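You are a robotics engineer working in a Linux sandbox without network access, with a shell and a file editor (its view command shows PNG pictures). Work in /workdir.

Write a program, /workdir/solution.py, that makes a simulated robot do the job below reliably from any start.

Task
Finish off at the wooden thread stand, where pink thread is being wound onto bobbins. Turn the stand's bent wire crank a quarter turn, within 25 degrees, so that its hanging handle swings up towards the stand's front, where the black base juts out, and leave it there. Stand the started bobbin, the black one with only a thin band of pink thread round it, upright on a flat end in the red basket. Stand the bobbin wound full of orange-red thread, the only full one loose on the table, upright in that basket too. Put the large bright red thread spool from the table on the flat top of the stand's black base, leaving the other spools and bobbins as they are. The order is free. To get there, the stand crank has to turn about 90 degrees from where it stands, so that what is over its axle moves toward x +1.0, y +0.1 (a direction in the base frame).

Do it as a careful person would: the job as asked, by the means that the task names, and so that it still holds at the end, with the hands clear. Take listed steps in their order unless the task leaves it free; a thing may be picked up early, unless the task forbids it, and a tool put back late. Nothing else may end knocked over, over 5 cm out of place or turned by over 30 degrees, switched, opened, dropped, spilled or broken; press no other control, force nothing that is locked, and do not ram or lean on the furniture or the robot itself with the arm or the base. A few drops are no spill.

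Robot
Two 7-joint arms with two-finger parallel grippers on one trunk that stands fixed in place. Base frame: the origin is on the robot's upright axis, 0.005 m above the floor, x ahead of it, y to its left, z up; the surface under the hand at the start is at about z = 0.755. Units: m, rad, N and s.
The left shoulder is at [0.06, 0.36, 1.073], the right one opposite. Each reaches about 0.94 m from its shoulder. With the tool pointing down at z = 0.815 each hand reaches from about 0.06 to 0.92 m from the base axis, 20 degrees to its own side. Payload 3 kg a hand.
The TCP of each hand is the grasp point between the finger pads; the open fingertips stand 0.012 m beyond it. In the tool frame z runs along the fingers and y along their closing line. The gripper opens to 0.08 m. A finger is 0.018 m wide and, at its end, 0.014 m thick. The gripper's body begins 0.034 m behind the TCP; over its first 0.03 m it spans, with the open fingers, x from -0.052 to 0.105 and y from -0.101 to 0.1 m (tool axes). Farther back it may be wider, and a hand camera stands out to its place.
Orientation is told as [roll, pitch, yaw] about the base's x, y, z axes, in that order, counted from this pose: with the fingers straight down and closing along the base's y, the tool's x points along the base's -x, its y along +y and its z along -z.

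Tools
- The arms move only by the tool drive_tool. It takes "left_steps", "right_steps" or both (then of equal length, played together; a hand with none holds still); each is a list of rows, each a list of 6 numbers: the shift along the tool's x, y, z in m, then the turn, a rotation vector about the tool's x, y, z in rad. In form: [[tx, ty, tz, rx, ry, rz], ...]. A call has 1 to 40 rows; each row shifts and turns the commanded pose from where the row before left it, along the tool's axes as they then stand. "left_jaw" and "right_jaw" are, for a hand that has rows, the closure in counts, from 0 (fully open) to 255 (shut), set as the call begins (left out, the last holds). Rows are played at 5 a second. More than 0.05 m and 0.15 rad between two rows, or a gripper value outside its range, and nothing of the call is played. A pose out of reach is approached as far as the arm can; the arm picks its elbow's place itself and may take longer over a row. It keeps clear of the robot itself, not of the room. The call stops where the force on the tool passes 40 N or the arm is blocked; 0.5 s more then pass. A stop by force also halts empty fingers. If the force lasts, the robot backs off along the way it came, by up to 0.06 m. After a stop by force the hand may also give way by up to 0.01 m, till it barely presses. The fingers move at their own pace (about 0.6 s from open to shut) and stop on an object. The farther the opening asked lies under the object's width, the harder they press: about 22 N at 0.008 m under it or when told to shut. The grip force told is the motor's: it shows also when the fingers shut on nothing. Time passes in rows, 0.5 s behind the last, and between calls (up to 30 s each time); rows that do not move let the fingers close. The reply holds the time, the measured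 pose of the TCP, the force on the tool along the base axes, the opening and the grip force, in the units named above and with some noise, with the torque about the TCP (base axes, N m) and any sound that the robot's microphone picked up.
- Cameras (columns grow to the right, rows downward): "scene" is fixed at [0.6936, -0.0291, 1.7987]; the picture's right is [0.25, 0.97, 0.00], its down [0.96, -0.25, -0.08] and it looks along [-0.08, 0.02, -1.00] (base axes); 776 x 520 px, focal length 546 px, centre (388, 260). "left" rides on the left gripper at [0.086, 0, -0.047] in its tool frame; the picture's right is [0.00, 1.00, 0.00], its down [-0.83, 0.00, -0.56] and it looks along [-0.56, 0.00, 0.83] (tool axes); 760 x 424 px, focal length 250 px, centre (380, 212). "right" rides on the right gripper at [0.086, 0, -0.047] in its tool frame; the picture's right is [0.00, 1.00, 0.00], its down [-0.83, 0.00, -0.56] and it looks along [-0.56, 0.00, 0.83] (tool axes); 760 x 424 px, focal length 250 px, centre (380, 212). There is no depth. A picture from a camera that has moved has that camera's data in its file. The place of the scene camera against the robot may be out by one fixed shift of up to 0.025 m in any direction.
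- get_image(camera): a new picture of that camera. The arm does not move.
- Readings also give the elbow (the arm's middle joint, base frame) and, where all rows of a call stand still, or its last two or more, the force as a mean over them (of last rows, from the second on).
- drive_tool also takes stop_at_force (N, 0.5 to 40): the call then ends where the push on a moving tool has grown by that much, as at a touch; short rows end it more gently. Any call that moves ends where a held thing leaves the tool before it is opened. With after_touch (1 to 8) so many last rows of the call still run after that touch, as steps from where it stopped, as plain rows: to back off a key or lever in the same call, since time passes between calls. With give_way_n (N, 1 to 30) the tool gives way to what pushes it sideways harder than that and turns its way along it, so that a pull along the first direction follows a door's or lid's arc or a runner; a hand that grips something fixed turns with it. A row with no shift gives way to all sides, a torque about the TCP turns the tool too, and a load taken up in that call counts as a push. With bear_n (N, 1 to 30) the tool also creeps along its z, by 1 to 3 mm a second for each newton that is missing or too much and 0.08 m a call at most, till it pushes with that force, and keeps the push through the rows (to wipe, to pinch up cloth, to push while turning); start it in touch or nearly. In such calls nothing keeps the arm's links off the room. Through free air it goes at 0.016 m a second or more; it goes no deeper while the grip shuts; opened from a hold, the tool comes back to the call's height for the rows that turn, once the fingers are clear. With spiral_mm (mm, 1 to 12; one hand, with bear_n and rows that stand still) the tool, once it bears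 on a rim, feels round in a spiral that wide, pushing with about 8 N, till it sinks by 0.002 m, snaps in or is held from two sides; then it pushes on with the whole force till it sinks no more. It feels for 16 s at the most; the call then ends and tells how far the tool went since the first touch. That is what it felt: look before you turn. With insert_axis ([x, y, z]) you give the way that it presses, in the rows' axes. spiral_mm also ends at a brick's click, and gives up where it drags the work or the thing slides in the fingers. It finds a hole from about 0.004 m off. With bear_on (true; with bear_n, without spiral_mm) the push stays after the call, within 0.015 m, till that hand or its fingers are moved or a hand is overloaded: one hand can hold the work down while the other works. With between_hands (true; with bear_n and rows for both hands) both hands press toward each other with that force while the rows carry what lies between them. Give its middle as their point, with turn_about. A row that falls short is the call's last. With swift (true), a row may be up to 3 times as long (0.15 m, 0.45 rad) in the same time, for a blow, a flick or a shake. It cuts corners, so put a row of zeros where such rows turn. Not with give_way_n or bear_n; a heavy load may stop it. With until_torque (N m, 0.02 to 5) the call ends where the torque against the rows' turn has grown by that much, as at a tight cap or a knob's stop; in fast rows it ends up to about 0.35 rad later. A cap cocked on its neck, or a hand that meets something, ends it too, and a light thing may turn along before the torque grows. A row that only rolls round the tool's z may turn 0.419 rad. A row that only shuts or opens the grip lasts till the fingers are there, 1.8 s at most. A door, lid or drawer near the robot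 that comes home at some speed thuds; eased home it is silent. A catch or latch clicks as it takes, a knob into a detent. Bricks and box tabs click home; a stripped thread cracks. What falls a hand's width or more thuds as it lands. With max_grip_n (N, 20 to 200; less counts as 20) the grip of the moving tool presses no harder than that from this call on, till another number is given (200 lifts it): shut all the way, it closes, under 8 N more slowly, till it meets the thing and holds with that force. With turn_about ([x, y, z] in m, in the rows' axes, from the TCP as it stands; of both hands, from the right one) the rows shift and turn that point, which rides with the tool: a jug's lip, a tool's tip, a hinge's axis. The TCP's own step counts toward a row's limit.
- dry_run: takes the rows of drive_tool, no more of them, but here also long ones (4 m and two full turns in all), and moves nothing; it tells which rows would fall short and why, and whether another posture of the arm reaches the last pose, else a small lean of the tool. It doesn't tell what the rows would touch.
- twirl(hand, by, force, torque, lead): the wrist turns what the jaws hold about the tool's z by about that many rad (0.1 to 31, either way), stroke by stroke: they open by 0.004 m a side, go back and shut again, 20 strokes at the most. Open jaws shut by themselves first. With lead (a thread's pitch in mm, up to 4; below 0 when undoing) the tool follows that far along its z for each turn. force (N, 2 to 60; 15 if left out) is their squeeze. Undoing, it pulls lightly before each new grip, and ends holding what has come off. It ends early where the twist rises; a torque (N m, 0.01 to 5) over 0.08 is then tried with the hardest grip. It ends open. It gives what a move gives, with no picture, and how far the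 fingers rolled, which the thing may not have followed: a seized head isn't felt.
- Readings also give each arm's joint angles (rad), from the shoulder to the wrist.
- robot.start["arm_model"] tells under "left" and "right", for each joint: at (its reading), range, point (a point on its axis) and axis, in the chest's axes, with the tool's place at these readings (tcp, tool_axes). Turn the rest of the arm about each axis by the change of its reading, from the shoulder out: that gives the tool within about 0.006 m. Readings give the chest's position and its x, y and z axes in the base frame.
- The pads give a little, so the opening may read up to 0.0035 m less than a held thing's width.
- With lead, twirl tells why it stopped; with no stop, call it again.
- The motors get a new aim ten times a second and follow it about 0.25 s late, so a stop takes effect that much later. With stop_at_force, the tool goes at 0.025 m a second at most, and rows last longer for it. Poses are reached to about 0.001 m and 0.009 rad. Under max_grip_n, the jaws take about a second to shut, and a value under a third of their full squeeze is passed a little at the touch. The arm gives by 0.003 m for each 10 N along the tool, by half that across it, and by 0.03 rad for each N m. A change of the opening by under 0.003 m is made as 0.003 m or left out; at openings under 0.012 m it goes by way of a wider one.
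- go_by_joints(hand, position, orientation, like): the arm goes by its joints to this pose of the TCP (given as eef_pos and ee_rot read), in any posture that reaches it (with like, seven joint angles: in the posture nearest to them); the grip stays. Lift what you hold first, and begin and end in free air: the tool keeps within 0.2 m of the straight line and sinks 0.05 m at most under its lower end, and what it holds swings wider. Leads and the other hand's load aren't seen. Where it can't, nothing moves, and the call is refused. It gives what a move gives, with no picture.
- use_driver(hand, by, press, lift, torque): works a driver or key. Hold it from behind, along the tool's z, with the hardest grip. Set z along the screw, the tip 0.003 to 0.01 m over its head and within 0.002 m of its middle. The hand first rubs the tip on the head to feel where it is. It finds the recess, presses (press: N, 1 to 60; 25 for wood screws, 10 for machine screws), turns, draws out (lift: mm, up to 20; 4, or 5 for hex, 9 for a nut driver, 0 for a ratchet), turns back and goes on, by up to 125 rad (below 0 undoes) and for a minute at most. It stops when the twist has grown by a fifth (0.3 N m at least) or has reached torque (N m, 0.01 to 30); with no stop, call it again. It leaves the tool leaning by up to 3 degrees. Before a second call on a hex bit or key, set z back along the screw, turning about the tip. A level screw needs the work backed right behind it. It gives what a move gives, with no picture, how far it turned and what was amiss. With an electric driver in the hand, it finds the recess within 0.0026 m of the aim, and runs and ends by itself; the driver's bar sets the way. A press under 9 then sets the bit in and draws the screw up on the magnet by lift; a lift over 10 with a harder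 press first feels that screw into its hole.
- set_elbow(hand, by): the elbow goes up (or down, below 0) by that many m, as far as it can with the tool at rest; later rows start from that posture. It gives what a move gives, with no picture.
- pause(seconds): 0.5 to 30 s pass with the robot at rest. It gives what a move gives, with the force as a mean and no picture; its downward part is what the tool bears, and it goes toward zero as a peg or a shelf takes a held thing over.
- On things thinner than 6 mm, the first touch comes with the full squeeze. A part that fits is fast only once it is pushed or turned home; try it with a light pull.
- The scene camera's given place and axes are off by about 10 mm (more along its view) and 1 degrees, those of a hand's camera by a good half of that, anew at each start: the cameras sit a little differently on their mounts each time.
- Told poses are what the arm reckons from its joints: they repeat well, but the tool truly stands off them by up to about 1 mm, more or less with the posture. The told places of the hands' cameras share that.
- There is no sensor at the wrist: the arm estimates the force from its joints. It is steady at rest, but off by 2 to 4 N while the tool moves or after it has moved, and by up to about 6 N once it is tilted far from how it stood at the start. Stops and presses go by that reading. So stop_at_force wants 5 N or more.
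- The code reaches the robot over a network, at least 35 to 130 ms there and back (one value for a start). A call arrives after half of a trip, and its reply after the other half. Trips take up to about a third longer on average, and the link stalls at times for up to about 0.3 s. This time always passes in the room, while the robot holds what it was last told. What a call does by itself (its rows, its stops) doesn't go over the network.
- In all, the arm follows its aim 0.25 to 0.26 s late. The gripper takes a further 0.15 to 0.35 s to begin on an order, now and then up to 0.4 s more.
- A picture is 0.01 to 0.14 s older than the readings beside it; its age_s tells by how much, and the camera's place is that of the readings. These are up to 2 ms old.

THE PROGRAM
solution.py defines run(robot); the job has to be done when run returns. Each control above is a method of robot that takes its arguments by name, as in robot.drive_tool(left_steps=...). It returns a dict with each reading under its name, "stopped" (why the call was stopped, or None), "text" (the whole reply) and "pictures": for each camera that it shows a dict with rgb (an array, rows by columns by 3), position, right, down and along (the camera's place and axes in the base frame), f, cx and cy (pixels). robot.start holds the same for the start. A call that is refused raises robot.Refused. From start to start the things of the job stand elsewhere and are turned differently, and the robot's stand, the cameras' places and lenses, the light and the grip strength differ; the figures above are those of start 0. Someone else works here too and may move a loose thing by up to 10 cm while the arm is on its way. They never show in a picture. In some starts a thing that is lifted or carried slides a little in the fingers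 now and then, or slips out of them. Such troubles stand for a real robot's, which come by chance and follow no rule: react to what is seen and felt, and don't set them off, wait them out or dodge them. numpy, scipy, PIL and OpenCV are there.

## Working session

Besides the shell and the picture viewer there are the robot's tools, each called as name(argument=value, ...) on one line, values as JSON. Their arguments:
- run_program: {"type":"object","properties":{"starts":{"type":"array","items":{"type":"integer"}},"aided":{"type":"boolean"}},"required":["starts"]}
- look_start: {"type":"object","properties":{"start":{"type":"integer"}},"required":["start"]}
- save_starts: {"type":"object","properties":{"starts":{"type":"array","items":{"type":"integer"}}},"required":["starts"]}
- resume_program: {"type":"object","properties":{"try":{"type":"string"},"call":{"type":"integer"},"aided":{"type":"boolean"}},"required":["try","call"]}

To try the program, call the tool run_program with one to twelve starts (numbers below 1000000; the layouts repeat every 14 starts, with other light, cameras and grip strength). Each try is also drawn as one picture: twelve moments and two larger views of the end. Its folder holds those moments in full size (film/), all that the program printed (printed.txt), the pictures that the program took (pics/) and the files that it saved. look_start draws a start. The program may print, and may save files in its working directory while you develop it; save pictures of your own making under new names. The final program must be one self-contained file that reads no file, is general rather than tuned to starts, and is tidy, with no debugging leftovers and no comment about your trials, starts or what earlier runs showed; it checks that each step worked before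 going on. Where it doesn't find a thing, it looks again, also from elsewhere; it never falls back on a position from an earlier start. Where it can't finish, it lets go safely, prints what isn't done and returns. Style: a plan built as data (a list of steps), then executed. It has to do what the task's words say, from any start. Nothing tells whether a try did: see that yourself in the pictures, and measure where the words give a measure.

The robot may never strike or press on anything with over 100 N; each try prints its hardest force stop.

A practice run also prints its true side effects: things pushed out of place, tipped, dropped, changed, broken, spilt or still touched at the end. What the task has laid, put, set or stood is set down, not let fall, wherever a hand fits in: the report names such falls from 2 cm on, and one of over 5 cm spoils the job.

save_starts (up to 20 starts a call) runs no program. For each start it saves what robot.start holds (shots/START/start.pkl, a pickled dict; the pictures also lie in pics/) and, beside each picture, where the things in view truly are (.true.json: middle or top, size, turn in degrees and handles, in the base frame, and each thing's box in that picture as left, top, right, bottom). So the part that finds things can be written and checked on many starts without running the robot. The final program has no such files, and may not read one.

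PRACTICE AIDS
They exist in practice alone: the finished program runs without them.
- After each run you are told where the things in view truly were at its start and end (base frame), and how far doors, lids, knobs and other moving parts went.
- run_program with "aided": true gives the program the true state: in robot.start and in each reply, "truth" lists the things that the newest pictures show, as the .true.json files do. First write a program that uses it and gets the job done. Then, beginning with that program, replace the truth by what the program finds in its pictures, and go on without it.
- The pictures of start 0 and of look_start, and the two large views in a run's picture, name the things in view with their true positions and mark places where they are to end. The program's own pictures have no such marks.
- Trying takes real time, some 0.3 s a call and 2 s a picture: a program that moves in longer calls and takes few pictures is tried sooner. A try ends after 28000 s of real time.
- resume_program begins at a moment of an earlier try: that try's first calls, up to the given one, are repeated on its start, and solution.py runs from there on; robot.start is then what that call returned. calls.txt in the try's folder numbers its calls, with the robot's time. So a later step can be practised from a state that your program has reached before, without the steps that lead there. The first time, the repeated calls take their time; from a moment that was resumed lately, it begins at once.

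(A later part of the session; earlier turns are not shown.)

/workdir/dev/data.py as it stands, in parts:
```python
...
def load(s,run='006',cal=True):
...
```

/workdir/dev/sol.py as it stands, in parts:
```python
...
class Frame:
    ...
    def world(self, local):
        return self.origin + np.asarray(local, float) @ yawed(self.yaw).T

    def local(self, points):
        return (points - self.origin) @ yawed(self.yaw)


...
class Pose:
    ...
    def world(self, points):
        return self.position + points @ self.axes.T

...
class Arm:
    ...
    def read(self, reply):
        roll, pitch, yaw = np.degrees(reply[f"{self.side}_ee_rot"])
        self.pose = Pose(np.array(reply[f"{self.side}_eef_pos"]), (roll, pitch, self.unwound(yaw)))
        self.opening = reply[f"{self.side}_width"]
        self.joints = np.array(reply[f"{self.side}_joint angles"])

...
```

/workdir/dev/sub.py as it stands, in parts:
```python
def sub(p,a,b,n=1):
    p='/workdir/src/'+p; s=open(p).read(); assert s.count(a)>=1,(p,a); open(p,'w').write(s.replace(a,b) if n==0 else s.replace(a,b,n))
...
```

```bash
cd /workdir && cat src/6_room.py src/7_arm.py
```

```text
# ---------------------------------------------------------------- free room

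CELL = 0.002
TICKS = np.arange(-0.24, 0.24, CELL)


def cells(frame, z):
    """The points of a square map around a frame's origin, at the height z."""
    return frame.world(grid(TICKS, TICKS, [z - frame.origin[2]])).reshape(len(TICKS), len(TICKS), 3)


def seen_from_above(views, feature, frame, z, blur):
    return ndimage.gaussian_filter(agreed(views, feature, cells(frame, z)), blur / CELL)


def without_specks(mask, radius):
    return cv2.morphologyEx(mask.astype(np.uint8), cv2.MORPH_OPEN, disc(radius / CELL)) > 0


@dataclass
class Clutter:
    """A map of the cells that low things take up, with the heights of the ground and of those things."""
    frame: Frame
    taken: np.ndarray
    ground: float
    height: float

    @cached_property
    def gaps(self):
        return (ndimage.distance_transform_edt(~self.taken) - 0.5) * CELL

    def gap(self, points):
        """Level distance to the nearest thing."""
        return sample(self.gaps, (self.frame.local(points)[..., 1::-1] - TICKS[0]) / CELL, outside=0.05)

    def distance(self, points):
        above = points[..., 2] - self.ground
        return np.minimum(np.maximum(self.gap(points), above - self.height), above + 0.004)

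    def without(self, thing, margin=0.01):
        offsets = (cells(self.frame, thing.centre[2]) - thing.centre) @ thing.axes
        own = ((np.linalg.norm(offsets[..., :2], axis=-1) < thing.radius + margin)
               & (np.abs(offsets[..., 2]) < thing.length / 2 + margin))
        return replace(self, taken=without_specks(self.taken & ~own, CELL))


def seen_bare(views, points):
    """Whether some view looks past each point at the bare table."""
    return np.any([view.sees(points) & (view.bulk_at(points) == 0) for view in views], axis=0)


def table_clutter(views, place, table):
    frame = Frame(np.array([*place[:2], table]), 0.0)
    return Clutter(frame, without_specks(~seen_bare(views, cells(frame, table + 0.012)), CELL), table, 0.04)


def basket_clutter(views, basket):
    """The floor is a pale, reddish lattice; the tops of the bobbins on it are neutral."""
    lidded = seen_from_above(views, "red_excess", basket, basket.floor + 0.028, 0.003) < 0.045
    lattice = ((seen_from_above(views, "brightness", basket, basket.floor, 0.002) > 0.42)
               & (seen_from_above(views, "red_excess", basket, basket.floor, 0.003) > 0.045))
    inside = basket.beyond_rim(cells(basket, basket.floor)) < -0.02
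    taken = without_specks(lidded & ~lattice & inside, 0.005).astype(np.uint8)
    return Clutter(basket, cv2.morphologyEx(taken, cv2.MORPH_CLOSE, disc(0.01 / CELL)) > 0, basket.floor, 0.032)


def basket_shading(views, basket):
    """Two maps, of which one or the other rises where a bobbin comes onto the floor."""
    paleness, darkness = (seen_from_above(views, feature, basket, basket.floor + 0.018, 0.008)
                          for feature in ("paleness", "darkness"))
    return np.array([-paleness, darkness])


def added_bobbins(views, basket, first_shading):
    """The bobbins that have come onto the basket's floor since it was first seen."""
    points = cells(basket, basket.floor + 0.018)
    change = (basket_shading(views, basket) - first_shading).max(axis=0) * (basket.beyond_rim(points) < -0.025)
    things = [recognise_around(views, place, basket.floor, BOBBIN, 0.004) for place in points[peaks(change, 0.17)]]
    return [thing for thing in things if thing.support > 0.55]


def on_base(points, stand):
    return box_distance(stand.local(points)[..., :2], *Stand.FLAT_TOP) < 0


def spool_on_base(views, stand):
    points = cells(stand, stand.base_top + 0.02)
    red = seen_from_above(views, "red_excess", stand, stand.base_top + 0.02, 0.014) * on_base(points, stand)
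    thing = recognise_around(views, points.reshape(-1, 3)[red.argmax()], stand.base_top, SPOOL, 0.01)
    return thing if name_of(thing, views) else None


def base_clutter(views, stand):
    """The base is black; short of its glinting front edge, what is bright or coloured in every view lies on it."""
    level = stand.base_top + 0.009
    on_top = on_base(cells(stand, level), stand)
    taken = on_top & (TICKS[:, None] > Stand.FLAT_TOP[0][0] + 0.016)
    for view in views:
        brightness, tint = (seen_from_above([view], feature, stand, level, 0.001) for feature in ("brightness", "tint"))
        taken &= ((brightness > 1.6 * np.median(brightness[on_top])) | (tint > 0.2)
                  | ~view.sees(cells(stand, level)))
    return Clutter(stand, without_specks(taken, 0.004), stand.base_top, 0.02)


def hand_points(opening):
    """Points on the skin of a hand and its wrist, in the tool's axes."""
    finger = np.vstack([grid((-0.009, 0.009), (0, 0.014), (0.012, -0.004)), grid((-0.011, 0.011), [0.024], [-0.024])])
    finger[:, 1] += opening / 2
    wrist = [np.column_stack([RING[::4].real * radius, RING[::4].imag * radius, np.full(8, z)])
             for radius, z in ((0.045, -0.108), (0.05, -0.15), (0.055, -0.2))]
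    return np.vstack([finger, finger * [1, -1, 1],
                      grid((-0.018, 0.018), np.linspace(-0.083, 0.083, 15), [-0.034]),
                      grid((-0.019, 0.019), np.linspace(-0.1, 0.1, 15), [-0.046]),
                      grid((-0.026, 0.026), np.linspace(-0.1, 0.1, 7), (-0.075, -0.104)),
                      grid((0.069, 0.081, 0.093, 0.104), (-0.013, 0.013), (-0.05, -0.081)),
                      grid((0.035, 0.052), (-0.013, 0.013), [-0.08]),
                      grid((-0.052, -0.04, -0.03), (-0.016, 0.016), (-0.042, -0.077)), *wrist])


# ---------------------------------------------------------------- the arms

@dataclass(frozen=True)
class Pose:
    position: np.ndarray
    attitude: tuple

    @classmethod
    def of_camera(cls, position, attitude):
        return cls(position - tool_axes(attitude) @ CAMERA_IN_TOOL, attitude)

    @cached_property
    def axes(self):
        return tool_axes(self.attitude)

    def shifted(self, shift):
        return Pose(self.position + shift, self.attitude)

    def raised(self, by):
        return self.shifted(by * UP)

    def withdrawn(self, by):
        """Moved upwards, but square to the fingers' closing line, so that they pass what is between them."""
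        return self.shifted(by * unit(UP - self.axes[2, 1] * self.axes[:, 1]))

    def backed(self, by):
        return self.shifted(-by * self.axes[:, 2])

    def world(self, points):
        return self.position + points @ self.axes.T

    def resembles(self, other):
        return (np.linalg.norm(self.position - other.position) < 0.01
                and np.abs(np.subtract(self.attitude, other.attitude)).max() < 5)


class Linkage:
    """An arm's joints, to foresee the posture that rows lead to: the arm turns its joints as little as it can."""
    # How far the elbow may swing out beyond the shoulder, since a wall may stand close by.
    OVERHANG = 0.045

    def __init__(self, model, outward):
        self.model, self.outward = {key: np.array(value) for key, value in model.items()}, outward

    def posed(self, joints):
        """The TCP, the tool's axes, and each joint's point and axis."""
        turn, shift, points, axes = np.eye(3), np.zeros(3), [], []
        for point, axis, angle in zip(self.model["point"], unit(self.model["axis"]), joints - self.model["at"]):
            points.append(turn @ point + shift)
            axes.append(turn @ axis)
            own = cv2.Rodrigues(axes[-1] * angle)[0]
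            turn, shift = own @ turn, own @ (shift - points[-1]) + points[-1]
        return turn @ self.model["tcp"] + shift, turn @ self.model["tool_axes"].T, np.array(points), np.array(axes)

    def follows(self, joints, rows):
        """Whether the rows keep every joint off its stops and the elbow in."""
        aim, aim_axes, _, _ = self.posed(joints)
        for half_row in np.repeat(rows, 2, axis=0) / 2:
            aim, aim_axes = aim + aim_axes @ half_row[:3], aim_axes @ cv2.Rodrigues(half_row[3:])[0]
            tcp, tool, points, axes = self.posed(joints)
            lag = np.concatenate([aim - tcp, cv2.Rodrigues(aim_axes @ tool.T)[0][:, 0]])
            joints = joints + np.linalg.pinv(np.hstack([np.cross(axes, tcp - points), axes]).T) @ lag
            at_stop = np.any((joints[:, None] - self.model["range"]) * [1, -1] < 0.02)
            if at_stop or (self.outward * (points[:5, 1] - points[0, 1])).max() > self.OVERHANG:
                return False
        return True


class Arm:
    # A pose in free air, and the joint angles that reach it with the elbow straight up.
    NEUTRAL_POSE = (0.60, -0.18, 1.08, 0, 0, 0)
    NEUTRAL_JOINTS = [0.32, 0.06, 0.0, 1.97, 0.0, 1.11, 0.32]

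    def __init__(self, robot, side):
        self.robot, self.side = robot, side
        self.outward = 1 if side == "left" else -1
        self.shoulder = np.array([0.06, 0.36 * self.outward, 1.073])
        self.linkage = Linkage(robot.start["arm_model"][side], self.outward)
        self.mount_error = None
        self.held_width = None
        self.last_way = np.zeros(3)
        self.read(robot.start)

    def read(self, reply):
        roll, pitch, yaw = np.degrees(reply[f"{self.side}_ee_rot"])
        self.pose = Pose(np.array(reply[f"{self.side}_eef_pos"]), (roll, pitch, self.unwound(yaw)))
        self.opening = reply[f"{self.side}_width"]
        self.joints = np.array(reply[f"{self.side}_joint angles"])

    def unwound(self, yaw):
        """The same direction, counted from the middle of the wrist's range."""
        middle = -50 * self.outward
        return middle + wrapped(yaw - middle)

    def usable_yaws(self, yaws):
        """Those that the wrist can turn to, the straightest first."""
        return sorted((yaw for yaw in map(self.unwound, yaws) if abs(yaw + 50 * self.outward) < 150), key=abs)

    def mirrored(self, right_pose):
        x, y, z, roll, pitch, yaw = right_pose
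        return Pose(np.array([x, -y * self.outward, z]), (-roll * self.outward, pitch, -yaw * self.outward))

    def rows(self, poses, stride, swing):
        """Rows through the poses, none longer than stride nor turning by more than swing."""
        rows, last = [], self.pose
        for pose in poses:
            count = 1 + int(max(np.linalg.norm(pose.position - last.position) / stride,
                                np.abs(np.subtract(pose.attitude, last.attitude)).sum() / swing))
            for step in map(Pose, line(last.position, pose.position, count + 1)[1:],
                            line(last.attitude, pose.attitude, count + 1)[1:]):
                turn = Rotation.from_matrix(last.axes.T @ step.axes).as_rotvec()
                rows.append([*((step.position - last.position) @ last.axes).tolist(), *turn.tolist()])
                last = step
        return rows

    @property
    def twisted(self):
        return abs(self.joints[2]) > 0.3

    def moves_easily(self, *poses):
        return self.linkage.follows(self.joints, self.rows(poses, 0.04, 8))

    def reaches(self, *poses):
        return self.moves_easily(*poses) and f"{self.side} hand would fall short" not in self.robot.dry_run(
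            **{f"{self.side}_steps": self.rows(poses, 0.3, 45)})

    def drive(self, rows, **options):
        """Plays the rows and tells whether something stopped them. Losing a held thing is trouble."""
        for first in range(0, len(rows), 40):
            reply = self.robot.drive_tool(**{f"{self.side}_steps": rows[first:first + 40]}, **options)
            before = self.pose.position
            self.read(reply)
            self.last_way = unit(self.pose.position - before)
            if self.held_width and (self.opening < 0.6 * self.held_width or "left the tool" in str(reply["stopped"])):
                self.held_width = None
                raise Slip("it slipped out of the fingers")
            if reply["stopped"]:
                return True
        return False

    def move(self, *poses, stride=0.04, leeway=0.006, **options):
        stopped = self.drive(self.rows(poses, stride, 8), **options)
        if stopped or np.linalg.norm(self.pose.position - poses[-1].position) > leeway:
            raise Trouble(f"the {self.side} arm was held up")

    def feel(self, pose, stride, force, sure_within=0.0):
        """Moves till the pose or a touch. Short of the last stretch, a touch has to be felt twice to count."""
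        for _ in range(6):
            before = self.pose.position
            touched = self.drive(self.rows([pose], stride, 8), stop_at_force=force)
            if (not touched or np.linalg.norm(self.pose.position - before) < 0.003
                    or np.linalg.norm(self.pose.position - pose.position) < sure_within):
                return

    def go_neutral(self):
        """Brings back the elbow, which creeps sideways in the course of many moves."""
        position = self.mirrored(self.NEUTRAL_POSE).position.tolist()
        self.read(self.robot.go_by_joints(hand=self.side, position=position, orientation=[0.0, 0.0, 0.0],
                                          like=self.NEUTRAL_JOINTS))

    def open_to(self, opening):
        self.held_width = None
        counts = int(round(255 * np.clip(1 - opening / FULL_OPENING, 0, 1)))
        if abs(self.opening - opening) > 0.002:
            self.drive([[0.0] * 6], **{f"{self.side}_jaw": counts})

    def close_on(self, width, tolerance):
        self.drive([[0.0] * 6], **{f"{self.side}_jaw": 255}, max_grip_n=GRIP_FORCE)
        if abs(self.opening - width) > tolerance:
            self.open_to(width + 0.016)
            raise Trouble("the fingers did not close on it")
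        self.held_width = self.opening

    def look(self):
        picture = self.robot.get_image(camera=self.side)["pictures"][self.side]
        view = View(picture, (self.pose.position, self.pose.axes, self.opening))
        if self.mount_error is not None:
            view.mount(self.mount_error)
        return view
```

```bash
cd /workdir && sed -n 1,300p src/8_job.py
```

```text
# ---------------------------------------------------------------- the job

# Poses of the right hand, as (x, y, z, roll, pitch, yaw); the left hand takes their mirror images.
SURVEY_POSES = [(0.55, -0.25, 1.10, 0, 0, 0), (0.62, -0.28, 1.05, 0, -15, 35), (0.66, -0.24, 1.05, 20, -10, 10),
                (0.70, -0.16, 1.06, 0, 12, 0), (0.68, -0.14, 1.04, 0, -35, 0), (0.62, -0.08, 1.05, -20, -15, -5),
                (0.66, -0.04, 1.05, 0, -10, -35), (0.46, -0.08, 1.03, 0, 15, 0)]
SEARCH_POSES = [(0.44, -0.28, 1.0, 0, 35, 0), (0.56, -0.26, 1.03, 0, 15, 0), (0.66, -0.12, 1.03, 0, 15, 0),
                (0.56, -0.02, 1.03, 0, 15, 0), (0.42, -0.06, 1.0, 0, 35, 0)]
MIDDLE_POSES = [(0.50, -0.16, 1.0, 0, 25, 0), (0.60, -0.04, 1.0, 0, 10, 0), (0.46, 0.08, 1.0, 0, 25, 0)]
REST_POSES = {"left": (0.50, -0.52, 1.20, 0, 0, 0), "right": (0.58, -0.31, 1.26, 0, 0, 0)}
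ROUGH_TABLE_HEIGHT = 0.755
OPEN_MIDDLE = np.array([0.51, 0.0, 0.0])
# The directions from a place on the table to the cameras that look at it, in pairs.
BEARINGS = (105, 255, 135, 225, 85, 275)

TRAVEL_HEIGHT = 0.135
HOVER = 0.045
RELEASE_PLAY = 0.009
LEAST_ROOM = 0.002
BOBBIN_PITCH = 14
SPOOL_PITCH = -20
THREAD_SLACK = 0.04
# How far the hand moves in a row. The started bobbin trails its thread, which a jerk would tear off.
STRIDES = {None: 0.04, WOUND_BOBBIN: 0.03, LARGE_SPOOL: 0.03, STARTED_BOBBIN: 0.01}
CRANK_GRIP_RADIUS = 0.058
CRANK_OPENING = 0.024
WIRE_THICKNESS = 0.005


def level_distance(a, b):
    return np.linalg.norm((a - b)[..., :2], axis=-1)


@dataclass(frozen=True)
class Hold:
    """A way to take a thing.

    The hand has one of the tilts (roll, pitch) and, unless the thing stands, one of the turns from its heading.
    The depth is a share of the full one, the play is how much wider than the thing the fingers open, and the
    tipping is the change of pitch before setting it down. Some are only for certain (form, slope) pairs.
    """
    tilts: tuple
    turns: tuple = (0, 180)
    depth: float = 1.0
    play: float = 0.016
    least_room: float = LEAST_ROOM
    tipping: float = 0.0
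    only_for: tuple = ()

    def opening(self, thing):
        return 2 * thing.radius + self.play if self.depth else 0.0

    def poses(self, thing, arm):
        if self.only_for and (thing.form, thing.slope) not in self.only_for:
            return []
        standing = thing.slope == STANDING
        rise = thing.height / 2 + FINGERTIP - self.depth * (0.017 if standing else thing.height / 2 + 0.01)
        yaws = arm.usable_yaws(np.arange(0, 360, 15) if standing else np.add(thing.heading, self.turns))
        return [Pose(thing.centre + rise * UP, (*tilt, yaw)) for tilt in self.tilts for yaw in yaws]

    def awkwardness(self, pose):
        roll, pitch, yaw = np.abs(np.subtract(pose.attitude, (*self.tilts[0], 0)))
        return (5 * roll + 2 * pitch + yaw) * 1e-5 + (1 - self.depth) * 0.005


ANY_TILT = tuple(itertools.product((0, -8, 8, -16, 16, -24, 24), (14, 0, 30, 45, -20)))
FOR_BASKET = Hold(((0, BOBBIN_PITCH),), only_for=((BOBBIN, STANDING),))
FOR_BASE = Hold(((0, SPOOL_PITCH), (0, SPOOL_PITCH + 10)), only_for=((SPOOL, LYING), (SPOOL, STANDING)))
UPRIGHTING = Hold(((0, 50),), turns=(0,), tipping=-77, only_for=((BOBBIN, LYING),))
LAYING = Hold(((0, SPOOL_PITCH + LEANING),), turns=(180,), tipping=-LEANING, only_for=((SPOOL, LEANING),))
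TILTED = Hold(ANY_TILT)
BY_FINGERTIPS = Hold(ANY_TILT, depth=0.75, play=0.009, least_room=0.0)
BY_THE_ENDS = Hold(ANY_TILT, turns=(90, 270), depth=0.42, play=0.006, least_room=0.0, only_for=((BOBBIN, LYING),))
ON_TOP = Hold(tuple(itertools.product((0, -8, 8), (0, 8, 16))), turns=tuple(range(0, 360, 45)), depth=0.0)
REARRANGING = ([UPRIGHTING, LAYING], [TILTED, BY_FINGERTIPS, BY_THE_ENDS], [ON_TOP])


@dataclass
class Load:
    """A held thing, with the pose from which it was taken."""
    name: str
    thing: Thing
    arm: Arm
    hold: Hold
    grasp: Pose
    width: float

    @property
    def tilt(self):
        """The roll and pitch at which it is meant to be set down."""
        return self.grasp.attitude[0], self.grasp.attitude[1] + self.hold.tipping

    def carried(self, points, pose):
        return pose.world((points - self.grasp.position) @ self.grasp.axes)

    def pose_for(self, place, attitude):
        """The pose at which the thing rests on the place."""
        pose = Pose(np.zeros(3), attitude)
        lowest = self.carried(self.thing.outline(), pose)[:, 2].min()
        return pose.shifted(place - [*self.carried(self.thing.centre, pose)[:2], lowest])


class Job:
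    def __init__(self, robot):
        self.robot = robot
        self.arms = [Arm(robot, "left"), Arm(robot, "right")]
        self.table = ROUGH_TABLE_HEIGHT
        self.basket = self.stand = self.crank_goal = self.basket_views = self.first_shading = self.load = None
        self.surveys = self.looks_since_grasp = 0
        self.crank_turned = False
        self.last_seen, self.feet, self.set_down_at = {}, {}, {}
        self.first_views, self.barred = [], []

    # ---- getting about

    def arms_by_nearness(self, place):
        return sorted(self.arms, key=lambda arm: level_distance(arm.shoulder, place))

    def route(self, arm, pose):
        """Up, across and down, so that the hand and its load pass over all that is on the table."""
        height = self.table + TRAVEL_HEIGHT
        ends = [end.raised(max(height - end.position[2], 0)) for end in (arm.pose, pose)]
        return [*ends, pose]

    def rise(self, arm):
        if arm.pose.position[2] < self.table + TRAVEL_HEIGHT - 0.01:
            arm.move(self.route(arm, arm.pose)[0], stride=0.02, leeway=0.03)

    def straighten(self, arm):
        self.rise(arm)
        arm.go_neutral()

    def go(self, arm, pose, **options):
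        if not arm.moves_easily(*self.route(arm, pose)):
            self.straighten(arm)
        arm.move(*self.route(arm, pose), stride=STRIDES[self.load and self.load.name], **options)

    def rest(self, arm):
        pose = arm.mirrored(REST_POSES[arm.side])
        if np.linalg.norm(arm.pose.position - pose.position) > 0.03:
            self.go(arm, pose, leeway=0.03)

    def clear_way_for(self, arm):
        for other in self.arms:
            if other is not arm:
                self.rest(other)

    def travel(self, arm, pose, **options):
        self.clear_way_for(arm)
        self.go(arm, pose, **options)

    def photograph(self, arm, poses):
        self.clear_way_for(arm)
        if not self.load:
            arm.open_to(FULL_OPENING)
            if arm.twisted:
                self.straighten(arm)
        views = []
        for pose in poses:
            self.go(arm, pose, leeway=0.2)
            views.append(arm.look())
        return views

    def clearance(self, points, clutter):
        return np.min([solid.distance(points) for solid in (self.basket, self.stand, clutter)], axis=0)

    def first_reachable(self, arm, paths):
        """The first list of poses that the arm can go through, if need be after straightening it."""
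        self.clear_way_for(arm)
        for straightened in (False, True) if paths else ():
            if straightened:
                self.straighten(arm)
            for path in paths:
                if arm.reaches(*self.route(arm, path[0]), *path[1:]):
                    return path
        return None

    # ---- looking

    def survey(self):
        shift = self.surveys * np.array([-0.015, 0.01, 0.005])
        self.surveys += 1
        views = {}
        for arm in self.arms:
            views[arm.side] = self.photograph(arm, [arm.mirrored(pose).shifted(shift) for pose in SURVEY_POSES])
            arm.mount_error = calibrate(views[arm.side])
        self.first_views = views["left"] + views["right"]
        self.basket = find_basket(views["right"], self.table)
        self.table = self.basket.origin[2]
        self.stand, _ = find_stand(views["right"], self.basket).refitted(self.first_views, (0.003, 0.002))
        self.crank_goal = self.stand.swing + 90
        self.sight(self.first_views, np.array([0.55, 0.0]), 0.45)

    def is_surveyed(self):
        return self.stand is not None

    def sight(self, views, place, radius):
        """The job's things that the views show on the table around a place, by name.

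        A fall can strip the started bobbin; it is then known by being where the table was bare at first.
        """
        found, stray = {}, None
        for lump in lumps(views, self.table, place[:2] - radius, place[:2] + radius):
            unblocked = [view for view in views if view.sees(lump[None])[0] and view.bulk_at(lump[None])[0] < 0.03
                         and not self.basket.hides(lump, view.position)]
            if unblocked and self.basket.beyond_rim(lump) > -0.008 and self.stand.distance(lump) > 0.008:
                thing = recognise(unblocked, lump, self.table)
                name = name_of(thing, unblocked)
                if name and (name not in found or thing.support > found[name].support):
                    found[name] = thing
                elif not name and thing.agreement > 0.85 and seen_bare(self.first_views, thing.centre[None])[0]:
                    stray = thing
        if stray and STARTED_BOBBIN in self.feet:
            found.setdefault(STARTED_BOBBIN, stray)
        self.last_seen.update({name: thing.centre for name, thing in found.items()})
        return found

    def inspect_table(self, place, arm, bearings=BEARINGS):
        """Two views of a place, by this arm where it reaches, from the first bearings that the basket leaves open."""
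        place, views = np.array([*place[:2], self.table + 0.015]), []
        eyes = np.clip([place + yawed(bearing) @ [0.145, 0, 0.21] for bearing in bearings],
                       (0.34, -0.3, 0), (self.stand.origin[0] - 0.27, 0.36, np.inf))
        for eye in sorted(eyes, key=lambda eye: self.basket.hides(place, eye))[:2]:
            looker = arm if level_distance(arm.shoulder, eye) < 0.68 else self.arms_by_nearness(eye)[0]
            pitch = np.clip(35 - np.degrees(np.arctan2(place[0] - eye[0], 0.21)), 0, 30)
            views += self.photograph(looker, [Pose.of_camera(eye, (0, pitch, 0))])
        return views

    def inspect_basket(self):
        """The arm that serves the basket and its views into it, good till a hand next touches something."""
        for _ in range(4):
            known, arm = self.basket, self.arms_by_nearness(self.basket.origin)[0]
            if self.basket_views:
                return arm, self.basket_views
            views = self.photograph(arm, [Pose.of_camera(known.world(offset), (0, BOBBIN_PITCH, known.yaw))
                                          for offset in ((-0.15, 0.05, 0.27), (-0.15, -0.05, 0.27), (-0.12, 0, 0.22))])
            self.basket = find_basket(views, self.table, known)
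            if level_distance(self.basket.origin, known.origin) < 0.02:
                self.basket_views = views
                if self.first_shading is None:
                    self.first_shading = basket_shading(views, self.basket)
        raise Trouble("the basket keeps moving")

    def inspect_base(self):
        arm = self.arms_by_nearness(self.stand.origin)[0]
        return arm, self.photograph(arm, [
            Pose.of_camera(self.stand.world(offset), (0, -15, self.stand.yaw - 10 * arm.outward))
            for offset in ((-0.24, 0.06 * arm.outward, 0.10), (-0.23, -0.02 * arm.outward, 0.05))])

    def inspect_crank(self):
        elbow = Frame(self.stand.world(Stand.ELBOW), self.stand.yaw)
        arm = self.arms_by_nearness(elbow.origin)[0]
        views = self.photograph(arm, [Pose.of_camera(elbow.world(offset), (0, pitch, elbow.yaw + yaw))
                                      for offset, pitch, yaw in (((-0.23, 0.07, -0.04), -50, -10),
                                                                 ((-0.22, -0.03, 0.08), -30, 10),
                                                                 ((-0.22, -0.09, -0.05), -55, 20))])
        stand, support = self.stand.swung(views, -45, 180)[0].refitted(views, (0.004, 0.002, 0.002), firmness=10)
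        if support < 0.6:
            raise Trouble("the crank is not clearly seen")
        self.stand = stand
        return arm

    def seek_nearby(self, name, arm):
        for _ in range(3):
            if name not in self.last_seen:
                break
            place = self.last_seen.pop(name)
            views = self.inspect_table(place, arm, np.roll(BEARINGS, -2 * self.looks_since_grasp))
            self.looks_since_grasp += 1
            thing = self.sight(views, place, 0.2).get(name)
            if thing and level_distance(thing.centre, place) < 0.05:
                return thing, table_clutter(views, thing.centre, self.table).without(thing)
        return None

    def seek_at_goal(self, name, _):
        """Looks in the basket or on the base, for a thing that has fallen there or has fallen over."""
        if name == LARGE_SPOOL:
            _, views = self.inspect_base()
            thing = spool_on_base(views, self.stand)
            return thing and (thing, base_clutter(views, self.stand).without(thing))
        _, views = self.inspect_basket()
        other = self.set_down_at.get(WOUND_BOBBIN if name == STARTED_BOBBIN else STARTED_BOBBIN)
        for thing in added_bobbins(views, self.basket, self.first_shading):
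            if name_of(thing, views) in (name, None) and (
                    other is None or level_distance(self.basket.world(other), thing.centre) > 0.015):
                return thing, basket_clutter(views, self.basket).without(thing, 0.006)
        return None

    def seek_all_over(self, name, arm):
        views = [view for looker in self.arms
                 for view in self.photograph(looker, [looker.mirrored(pose) for pose in SEARCH_POSES])]
        self.sight(views, np.array([0.55, 0.0]), 0.45)
        return self.seek_nearby(name, arm)

    def locate(self, name, arm):
        """The thing as it is now, and what stands around it. If it lies, it heads away from its foot."""
        for seek in (self.seek_nearby, self.seek_at_goal, self.seek_all_over):
            if found := seek(name, arm):
                thing, clutter = found
                if thing.slope == LYING and (self.feet.get(name, thing.centre) - thing.centre) @ thing.axis > 0:
```

```bash
cd /workdir && sed -n 301,600p src/8_job.py
```

```text
                    thing.heading += 180
                return thing, clutter
        raise Trouble(f"the {name} is nowhere in sight")

    # ---- taking up and setting down

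    def best_grasp(self, arm, thing, holds, clutter):
        """The hold and pose within reach that leave the most room; low and straight ones are preferred."""
        ranked = []
        for hold in holds:
            skin = hand_points(hold.opening(thing))
            for pose in hold.poses(thing, arm):
                room = self.clearance(pose.world(skin), clutter).min()
                if room > hold.least_room and not any(map(pose.resembles, self.barred)):
                    ranked.append((min(room, 0.012) - hold.awkwardness(pose), hold, pose))
        ranked.sort(key=lambda option: -option[0])
        path = self.first_reachable(arm, [[pose] for _, _, pose in ranked[:120]])
        return next(((hold, pose) for _, hold, pose in ranked if path and pose is path[0]), (None, None))

    def pick(self, arm, name, thing, hold, grasp):
        arm.open_to(hold.opening(thing))
        self.travel(arm, grasp.withdrawn(HOVER))
        if self.basket.beyond_rim(thing.centre) > -0.02:
            seen = thing.refitted([arm.look()], thing.ground, rise=0.0003)
            turn = seen.heading - thing.heading
            if seen.support < 0.7 or level_distance(seen.centre, thing.centre) > 0.006 or abs(turn) > 10:
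                raise Trouble(f"the {name} is no longer where it was")
            thing, grasp = seen, grasp.shifted((seen.centre - thing.centre) * [1, 1, 0])
        self.basket_views = None
        self.set_down_at.pop(name, None)
        arm.feel(grasp, 0.005, 8)
        if np.linalg.norm(arm.pose.position - grasp.position) > 0.0035:
            self.barred.append(grasp)
            arm.move(grasp.withdrawn(HOVER), stride=0.015)
            raise Trouble(f"something bars the way to the {name}")
        arm.close_on(2 * thing.radius - 0.001, 0.006)
        self.load, self.looks_since_grasp = Load(name, thing, arm, hold, grasp, arm.opening), 0
        arm.move(grasp.raised(HOVER), stride=0.02)

    def room_for_load(self, places, attitudes, clutter):
        """For each place and attitude, the least gap that the load or the opened hand would leave."""
        load, rooms = self.load, []
        skin = hand_points(load.width + RELEASE_PLAY)
        core = load.thing.centre + np.outer([-0.012, 0, 0.012], load.thing.axis)
        for attitude in attitudes:
            pose = load.pose_for(np.zeros(3), attitude)
            own = clutter.gap(places[:, None] + load.carried(core, pose)).min(axis=1) - load.thing.radius
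            free = own > 0
            hand = self.clearance(places[free, None] + pose.world(skin), clutter).min(axis=1)
            own[free] = np.minimum(own[free], hand)
            rooms.append(own)
        return np.column_stack(rooms)

    def best_place(self, arm, places, attitudes, rooms, merits):
        order = np.argsort(-merits, axis=None)
        order = order[rooms.flat[order] > LEAST_ROOM]
        picks = np.concatenate([order[:1], order[1::max(len(order) // 24, 1)]])
        path = self.first_reachable(arm, [[self.load.pose_for(places[row], attitudes[column])]
                                          for row, column in zip(*np.unravel_index(picks, merits.shape))])
        if path is None:
            raise Trouble(f"there is no room within reach for the {self.load.name}")
        return path[0]

    def set_down(self, arm, pose):
        """Lowers the load till it touches, lets go and rises. Returns where it was left."""
        self.travel(arm, pose.raised(0.036))
        arm.feel(pose.raised(0.018), 0.005, 8)
        if arm.pose.position[2] > pose.position[2] + 0.022:
            raise Trouble(f"something is under the {self.load.name}")
        arm.feel(pose.raised(-0.005), 0.0015, 6, sure_within=0.009)
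        load, self.load = self.load, None
        place = self.last_seen[load.name] = load.carried(load.thing.centre, arm.pose)
        self.feet[load.name] = load.carried(load.thing.centre - load.thing.length * load.thing.axis, arm.pose)
        arm.open_to(load.width + RELEASE_PLAY)
        arm.move(pose.withdrawn(0.03), pose.withdrawn(0.03).raised(0.04), stride=0.015)
        return place

    def coax(self, arm, name, thing, pose):
        """Draws a cornered thing a little towards open ground, with the shut fingertips on its top."""
        goal = self.basket.world([-0.06, 0, 0]) if self.basket.beyond_rim(thing.centre) < -0.02 else OPEN_MIDDLE
        arm.open_to(0.0)
        self.travel(arm, pose.raised(0.012))
        self.basket_views = None
        self.set_down_at.pop(name, None)
        arm.feel(pose.raised(-0.004), 0.0015, 6, sure_within=0.007)
        pressed = arm.pose.raised(-0.001)
        arm.move(pressed, pressed.shifted(0.03 * unit((goal - thing.centre) * [1, 1, 0])), stride=0.004)
        self.rise(arm)

    def park(self, arm, open_table):
        """Sets the load down at a fresh place in the open middle of the table, with room for a hand all round."""
        places = grid(np.arange(-0.08, 0.05, 0.01), np.arange(-0.15, 0.16, 0.01), [self.table]) + OPEN_MIDDLE
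        places = places[level_distance(places, self.load.thing.centre) > 0.05]
        outwards = np.degrees(np.arctan2(*(OPEN_MIDDLE - arm.shoulder)[1::-1]))
        attitudes = [(*self.load.tilt, outwards if self.load.thing.form is BOBBIN else 0)]
        rooms = self.room_for_load(places, attitudes, open_table)
        all_round = np.minimum(open_table.gap(places), self.basket.beyond_rim(places) - 0.04)
        merits = np.minimum(all_round, 0.125) - level_distance(places, OPEN_MIDDLE) / 10
        self.set_down(arm, self.best_place(arm, places, attitudes, rooms, merits[:, None]))

    def rearrange(self, name, thing, clutter):
        """Brings a thing that is hemmed in, out of reach or toppled one step nearer to being handy."""
        for holds, arm in itertools.product(REARRANGING, self.arms_by_nearness(thing.centre)):
            hold, pose = self.best_grasp(arm, thing, holds, clutter)
            if hold is ON_TOP:
                return self.coax(arm, name, thing, pose)
            if hold:
                views = self.photograph(arm, [arm.mirrored(viewpoint) for viewpoint in MIDDLE_POSES])
                self.pick(arm, name, thing, hold, pose)
                return self.park(arm, table_clutter(views, OPEN_MIDDLE, self.table).without(thing))
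        raise Trouble(f"the hands can't get at the {name}")

    def fetch(self, name, holds, inspect_goal):
        """Looks at the goal, then takes the thing up in one of the holds. Returns the arm and its views of the goal."""
        for _ in range(8):
            arm, views = inspect_goal()
            thing, clutter = self.locate(name, arm)
            hold, grasp = self.best_grasp(arm, thing, holds, clutter)
            if grasp:
                self.pick(arm, name, thing, hold, grasp)
                return arm, views
            self.rearrange(name, thing, clutter)
        raise Trouble(f"the {name} won't come to stand handily")

    def recover(self):
        """Puts back what is still held or notes where it fell, and lifts the hands."""
        load = self.load
        if load and load.arm.held_width:
            with contextlib.suppress(Slip):
                self.set_down(load.arm, load.grasp)
        if self.load:
            place = self.last_seen[load.name] = load.carried(load.thing.centre, load.arm.pose)
            self.feet[load.name] = place - 0.03 * load.arm.last_way
            self.load = None
        for arm in self.arms:
            self.rise(arm)

    # ---- the steps

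    def spot_in_basket(self, arm, views):
        """The roomiest spot, chosen so that one as good remains if the other bobbin is still to come."""
        places = self.basket.world(grid(np.arange(-0.104, 0.06, 0.002), np.arange(-0.03, 0.031, 0.003), [0.004]))
        attitudes = [(0, BOBBIN_PITCH, self.basket.yaw + turn) for turn in np.arange(-42, 43, 7)]
        rooms = self.room_for_load(places, attitudes, basket_clutter(views, self.basket).without(self.load.thing))
        merits = rooms.copy()
        if not {WOUND_BOBBIN, STARTED_BOBBIN} & set(self.set_down_at):
            depths = self.basket.local(places)[:, 0]
            gaps = level_distance(places[:, None], places) - 2 * self.load.thing.radius - 0.002
            second = np.where(depths < depths[:, None], np.minimum(gaps, rooms.max(axis=1)), -1).max(axis=1)
            merits = np.minimum(rooms, second[:, None]) + rooms / 10
        return self.best_place(arm, places, attitudes, rooms, merits)

    def draw_slack(self, arm, pose):
        """Draws off more thread than the bobbin needs at the pose, so that the crank can't tug at it."""
        length = np.linalg.norm(pose.position - self.stand.origin) + THREAD_SLACK
        y, z = self.stand.local(pose.position)[1], TRAVEL_HEIGHT - Stand.AXLE_HEIGHT
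        self.travel(arm, Pose(self.stand.world([-np.sqrt(length ** 2 - y ** 2 - z ** 2), y, z]), pose.attitude))

    def stand_in_basket(self, name):
        arm, views = self.fetch(name, [FOR_BASKET], self.inspect_basket)
        for _ in range(3):
            pose = self.spot_in_basket(arm, views)
            if name == STARTED_BOBBIN:
                self.draw_slack(arm, pose)
            self.travel(arm, self.route(arm, pose)[1])
            basket, support = self.basket.refitted([arm.look()], (0.006, 0.003), firmness=50)
            if support > 0.6 and level_distance(basket.origin, self.basket.origin) < 0.003:
                self.set_down_at[name] = self.basket.local(self.set_down(arm, pose))
                return
            self.basket_views = None
            _, views = self.inspect_basket()
        raise Trouble("the basket won't stay put")

    def stands_in_basket(self, name):
        if name not in self.set_down_at:
            return False
        _, views = self.inspect_basket()
        thing = recognise(views, self.basket.world(self.set_down_at[name]), self.basket.floor, [BOBBIN])
        return thing.slope == STANDING and thing.support > 0.7

    def put_on_base(self, name):
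        arm, views = self.fetch(name, [FOR_BASE, LAYING], self.inspect_base)
        places = self.stand.world(grid(np.arange(-0.098, -0.05, 0.002), np.arange(-0.05, 0.051, 0.002),
                                       [Stand.BASE_TOP]))
        attitudes = [(*tilt, self.stand.yaw + turn) for tilt in {self.load.tilt, (0, SPOOL_PITCH)}
                     for turn in np.arange(-15, 16, 5)]
        rooms = self.room_for_load(places, attitudes, base_clutter(views, self.stand).without(self.load.thing))
        merits = rooms + 0.1 * self.stand.local(places)[:, :1] + [attitude[:2] == self.load.tilt for attitude in attitudes]
        self.set_down_at[name] = self.set_down(arm, self.best_place(arm, places, attitudes, rooms, merits))

    def lies_on_base(self, name):
        if name not in self.set_down_at:
            return False
        spool = spool_on_base(self.inspect_base()[1], self.stand)
        return spool is not None and box_distance(self.stand.local(spool.centre)[:2], *Stand.FLAT_TOP) < -0.008

    def turn_crank(self):
        arm = self.inspect_crank()
        swings = np.linspace(self.stand.swing, self.crank_goal + 2, 19)
        arcs = [[Pose(self.stand.on_crank(CRANK_GRIP_RADIUS, swing=swing),
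                      (0, np.interp(swing, (12, 102), (steepest, -27)), self.stand.yaw)) for swing in swings]
                for steepest in (-57, -62, -52, -67)]
        path = self.first_reachable(arm, [[arc[0].backed(0.09), *arc] for arc in arcs])
        if path is None:
            raise Trouble("the crank is out of reach")
        approach, *arc = path
        arm.open_to(CRANK_OPENING)
        self.travel(arm, approach)
        self.basket_views = None
        try:
            arm.feel(arc[0], 0.005, 10)
            if np.linalg.norm(arm.pose.position - arc[0].position) > 0.004:
                raise Trouble("something bars the way to the crank")
            arm.close_on(WIRE_THICKNESS, 0.0025)
            self.crank_turned = True
            arm.move(*arc[1:])
        finally:
            arm.open_to(CRANK_OPENING)
            arm.move(arm.pose.backed(0.07), stride=0.015)

    def crank_is_up(self):
        if not self.crank_turned:
            return False
        self.inspect_crank()
        return abs(self.stand.swing - self.crank_goal) < 12


@dataclass(frozen=True)
class Step:
    aim: str
    action: callable
    check: callable
    arguments: tuple = ()


SURVEY = Step("find the basket and the stand", Job.survey, Job.is_surveyed)
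PLAN = [
    Step("stand the wound bobbin in the basket", Job.stand_in_basket, Job.stands_in_basket, (WOUND_BOBBIN,)),
    Step("stand the started bobbin in the basket", Job.stand_in_basket, Job.stands_in_basket, (STARTED_BOBBIN,)),
    Step("put the large spool on the stand's base", Job.put_on_base, Job.lies_on_base, (LARGE_SPOOL,)),
    Step("turn the crank a quarter turn", Job.turn_crank, Job.crank_is_up),
]


def carry_out(job, step, attempts):
    """Acts till the step's check holds, and tells whether it does."""
    for attempts_left in range(attempts, -1, -1):
        try:
            if step.check(job, *step.arguments):
                return True
            if attempts_left:
                step.action(job, *step.arguments)
        except (Trouble, job.robot.Refused) as trouble:
            print(f"While trying to {step.aim}: {trouble}.")
            with contextlib.suppress(Trouble, job.robot.Refused):
                job.recover()
    return False


def run(robot):
    job = Job(robot)
    undone = PLAN
    if carry_out(job, SURVEY, attempts=3):
        for step in PLAN:
            carry_out(job, step, attempts=8)
        undone = [step for step in PLAN if not carry_out(job, step, attempts=3)]
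    for arm in job.arms:
        with contextlib.suppress(Trouble, robot.Refused):
            job.rest(arm)
    for step in undone:
        print(f"Not done: {step.aim}.")
```

```bash
cd /workdir && awk 'length>120{print FILENAME":"FNR": "length": "$0}' src/*.py; python -m pyflakes dev/sol.py 2>&1 | head; python - <<'E'
import re,ast,collections
s=open('dev/sol.py').read()
t=ast.parse(s)
names=set()
for n in ast.walk(t):
    if isinstance(n,(ast.FunctionDef,ast.ClassDef)): names.add(n.name)
    if isinstance(n,ast.Assign):
        for x in n.targets:
            for y in ast.walk(x):
                if isinstance(y,ast.Name): names.add(y.id)
                if isinstance(y,ast.Attribute): names.add(y.attr)
    if isinstance(n,ast.AnnAssign): names.add(n.target.id)
for n in sorted(names):
    c=len(re.findall(r'\b'+re.escape(n)+r'\b',s))
    if c<2: print('unused',n)
E
cat dev/build.sh; cat dev/sub.py; ls; ls runs 2>/dev/null | tail -5
```

```text
src/2_view.py:96: 121:         solid = (self.brightness < np.clip(0.45 * ground, 0.25, 0.45)) | (self.tint > 0.4) | (self.redness > 0.12) | rims
src/4_scene.py:19: 123:     flat = signs * [half_length - radius, half_width - radius] + radius * np.column_stack([np.cos(angles), np.sin(angles)])
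src/4_scene.py:118: 122:         return self.world(np.stack(np.broadcast_arrays(-radius * np.sin(angle), along, -radius * np.cos(angle)), axis=-1))
src/8_job.py:488: 123:         merits = rooms + 0.1 * self.stand.local(places)[:, :1] + [attitude[:2] == self.load.tilt for attitude in attitudes]
python3.13: No module named pyflakes
unused run
cd /workdir; cat src/[0-9]_*.py > dev/sol.py
def sub(p,a,b,n=1):
    p='/workdir/src/'+p; s=open(p).read(); assert s.count(a)>=1,(p,a); open(p,'w').write(s.replace(a,b) if n==0 else s.replace(a,b,n))
def between(p,a,b,new):
    p='/workdir/src/'+p; s=open(p).read(); i=s.index(a); j=s.index(b,i); open(p,'w').write(s[:i]+new+s[j:])
dev
pics
runs
shots
solution.py
src
start0
022_start22
023_start14
023_start21
023_start22
023_start25
```

```bash
cd /workdir/dev && python - <<'E'
from sub import *
sub('2_view.py',"""        solid = (self.brightness < np.clip(0.45 * ground, 0.25, 0.45)) | (self.tint > 0.4) | (self.redness > 0.12) | rims
""","""        dark = self.brightness < np.clip(0.45 * ground, 0.25, 0.45)
        solid = dark | rims | (self.tint > 0.4) | (self.redness > 0.12)
""")
sub('4_scene.py',"""    flat = signs * [half_length - radius, half_width - radius] + radius * np.column_stack([np.cos(angles), np.sin(angles)])
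""","""    arcs = radius * np.column_stack([np.cos(angles), np.sin(angles)])
    flat = signs * [half_length - radius, half_width - radius] + arcs
""")
sub('4_scene.py',"""        return self.world(np.stack(np.broadcast_arrays(-radius * np.sin(angle), along, -radius * np.cos(angle)), axis=-1))
""","""        local = np.broadcast_arrays(-radius * np.sin(angle), along, -radius * np.cos(angle))
        return self.world(np.stack(local, axis=-1))
""")
sub('8_job.py',"""        merits = rooms + 0.1 * self.stand.local(places)[:, :1] + [attitude[:2] == self.load.tilt for attitude in attitudes]
""","""        as_meant = [attitude[:2] == self.load.tilt for attitude in attitudes]
        merits = rooms + 0.1 * self.stand.local(places)[:, :1] + as_meant
""")
E
cd /workdir && sh dev/build.sh && cp dev/sol.py solution.py && awk 'length>120' solution.py; python -c "import solution" && grep -n "truth\|open(\|pickle\|\.save\|imwrite" solution.py; grep -n "#" solution.py
```

```text
34:# ---------------------------------------------------------------- geometry
87:# ---------------------------------------------------------------- pictures
244:# ---------------------------------------------------------------- fitting shapes to pictures
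320:# ---------------------------------------------------------------- the basket
351:    # Corners of the part where its bobbins stand two high.
405:# ---------------------------------------------------------------- the stand
416:    # Corners of the wire as (distance from the axle, place along it), and the stretches between them that show.
421:    # Corners of the base, the spools piled at its back, both posts, the axle and the wall behind.
495:# ---------------------------------------------------------------- the loose things
647:# ---------------------------------------------------------------- free room
766:# ---------------------------------------------------------------- the arms
804:    # How far the elbow may swing out beyond the shoulder, since a wall may stand close by.
835:    # A pose in free air, and the joint angles that reach it with the elbow straight up.
947:# ---------------------------------------------------------------- the job
949:# Poses of the right hand, as (x, y, z, roll, pitch, yaw); the left hand takes their mirror images.
959:# The directions from a place on the table to the cameras that look at it, in pairs.
969:# How far the hand moves in a row. The started bobbin trails its thread, which a jerk would tear off.
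1060:    # ---- getting about
1124:    # ---- looking
1251:    # ---- taking up and setting down
1384:    # ---- the steps
```

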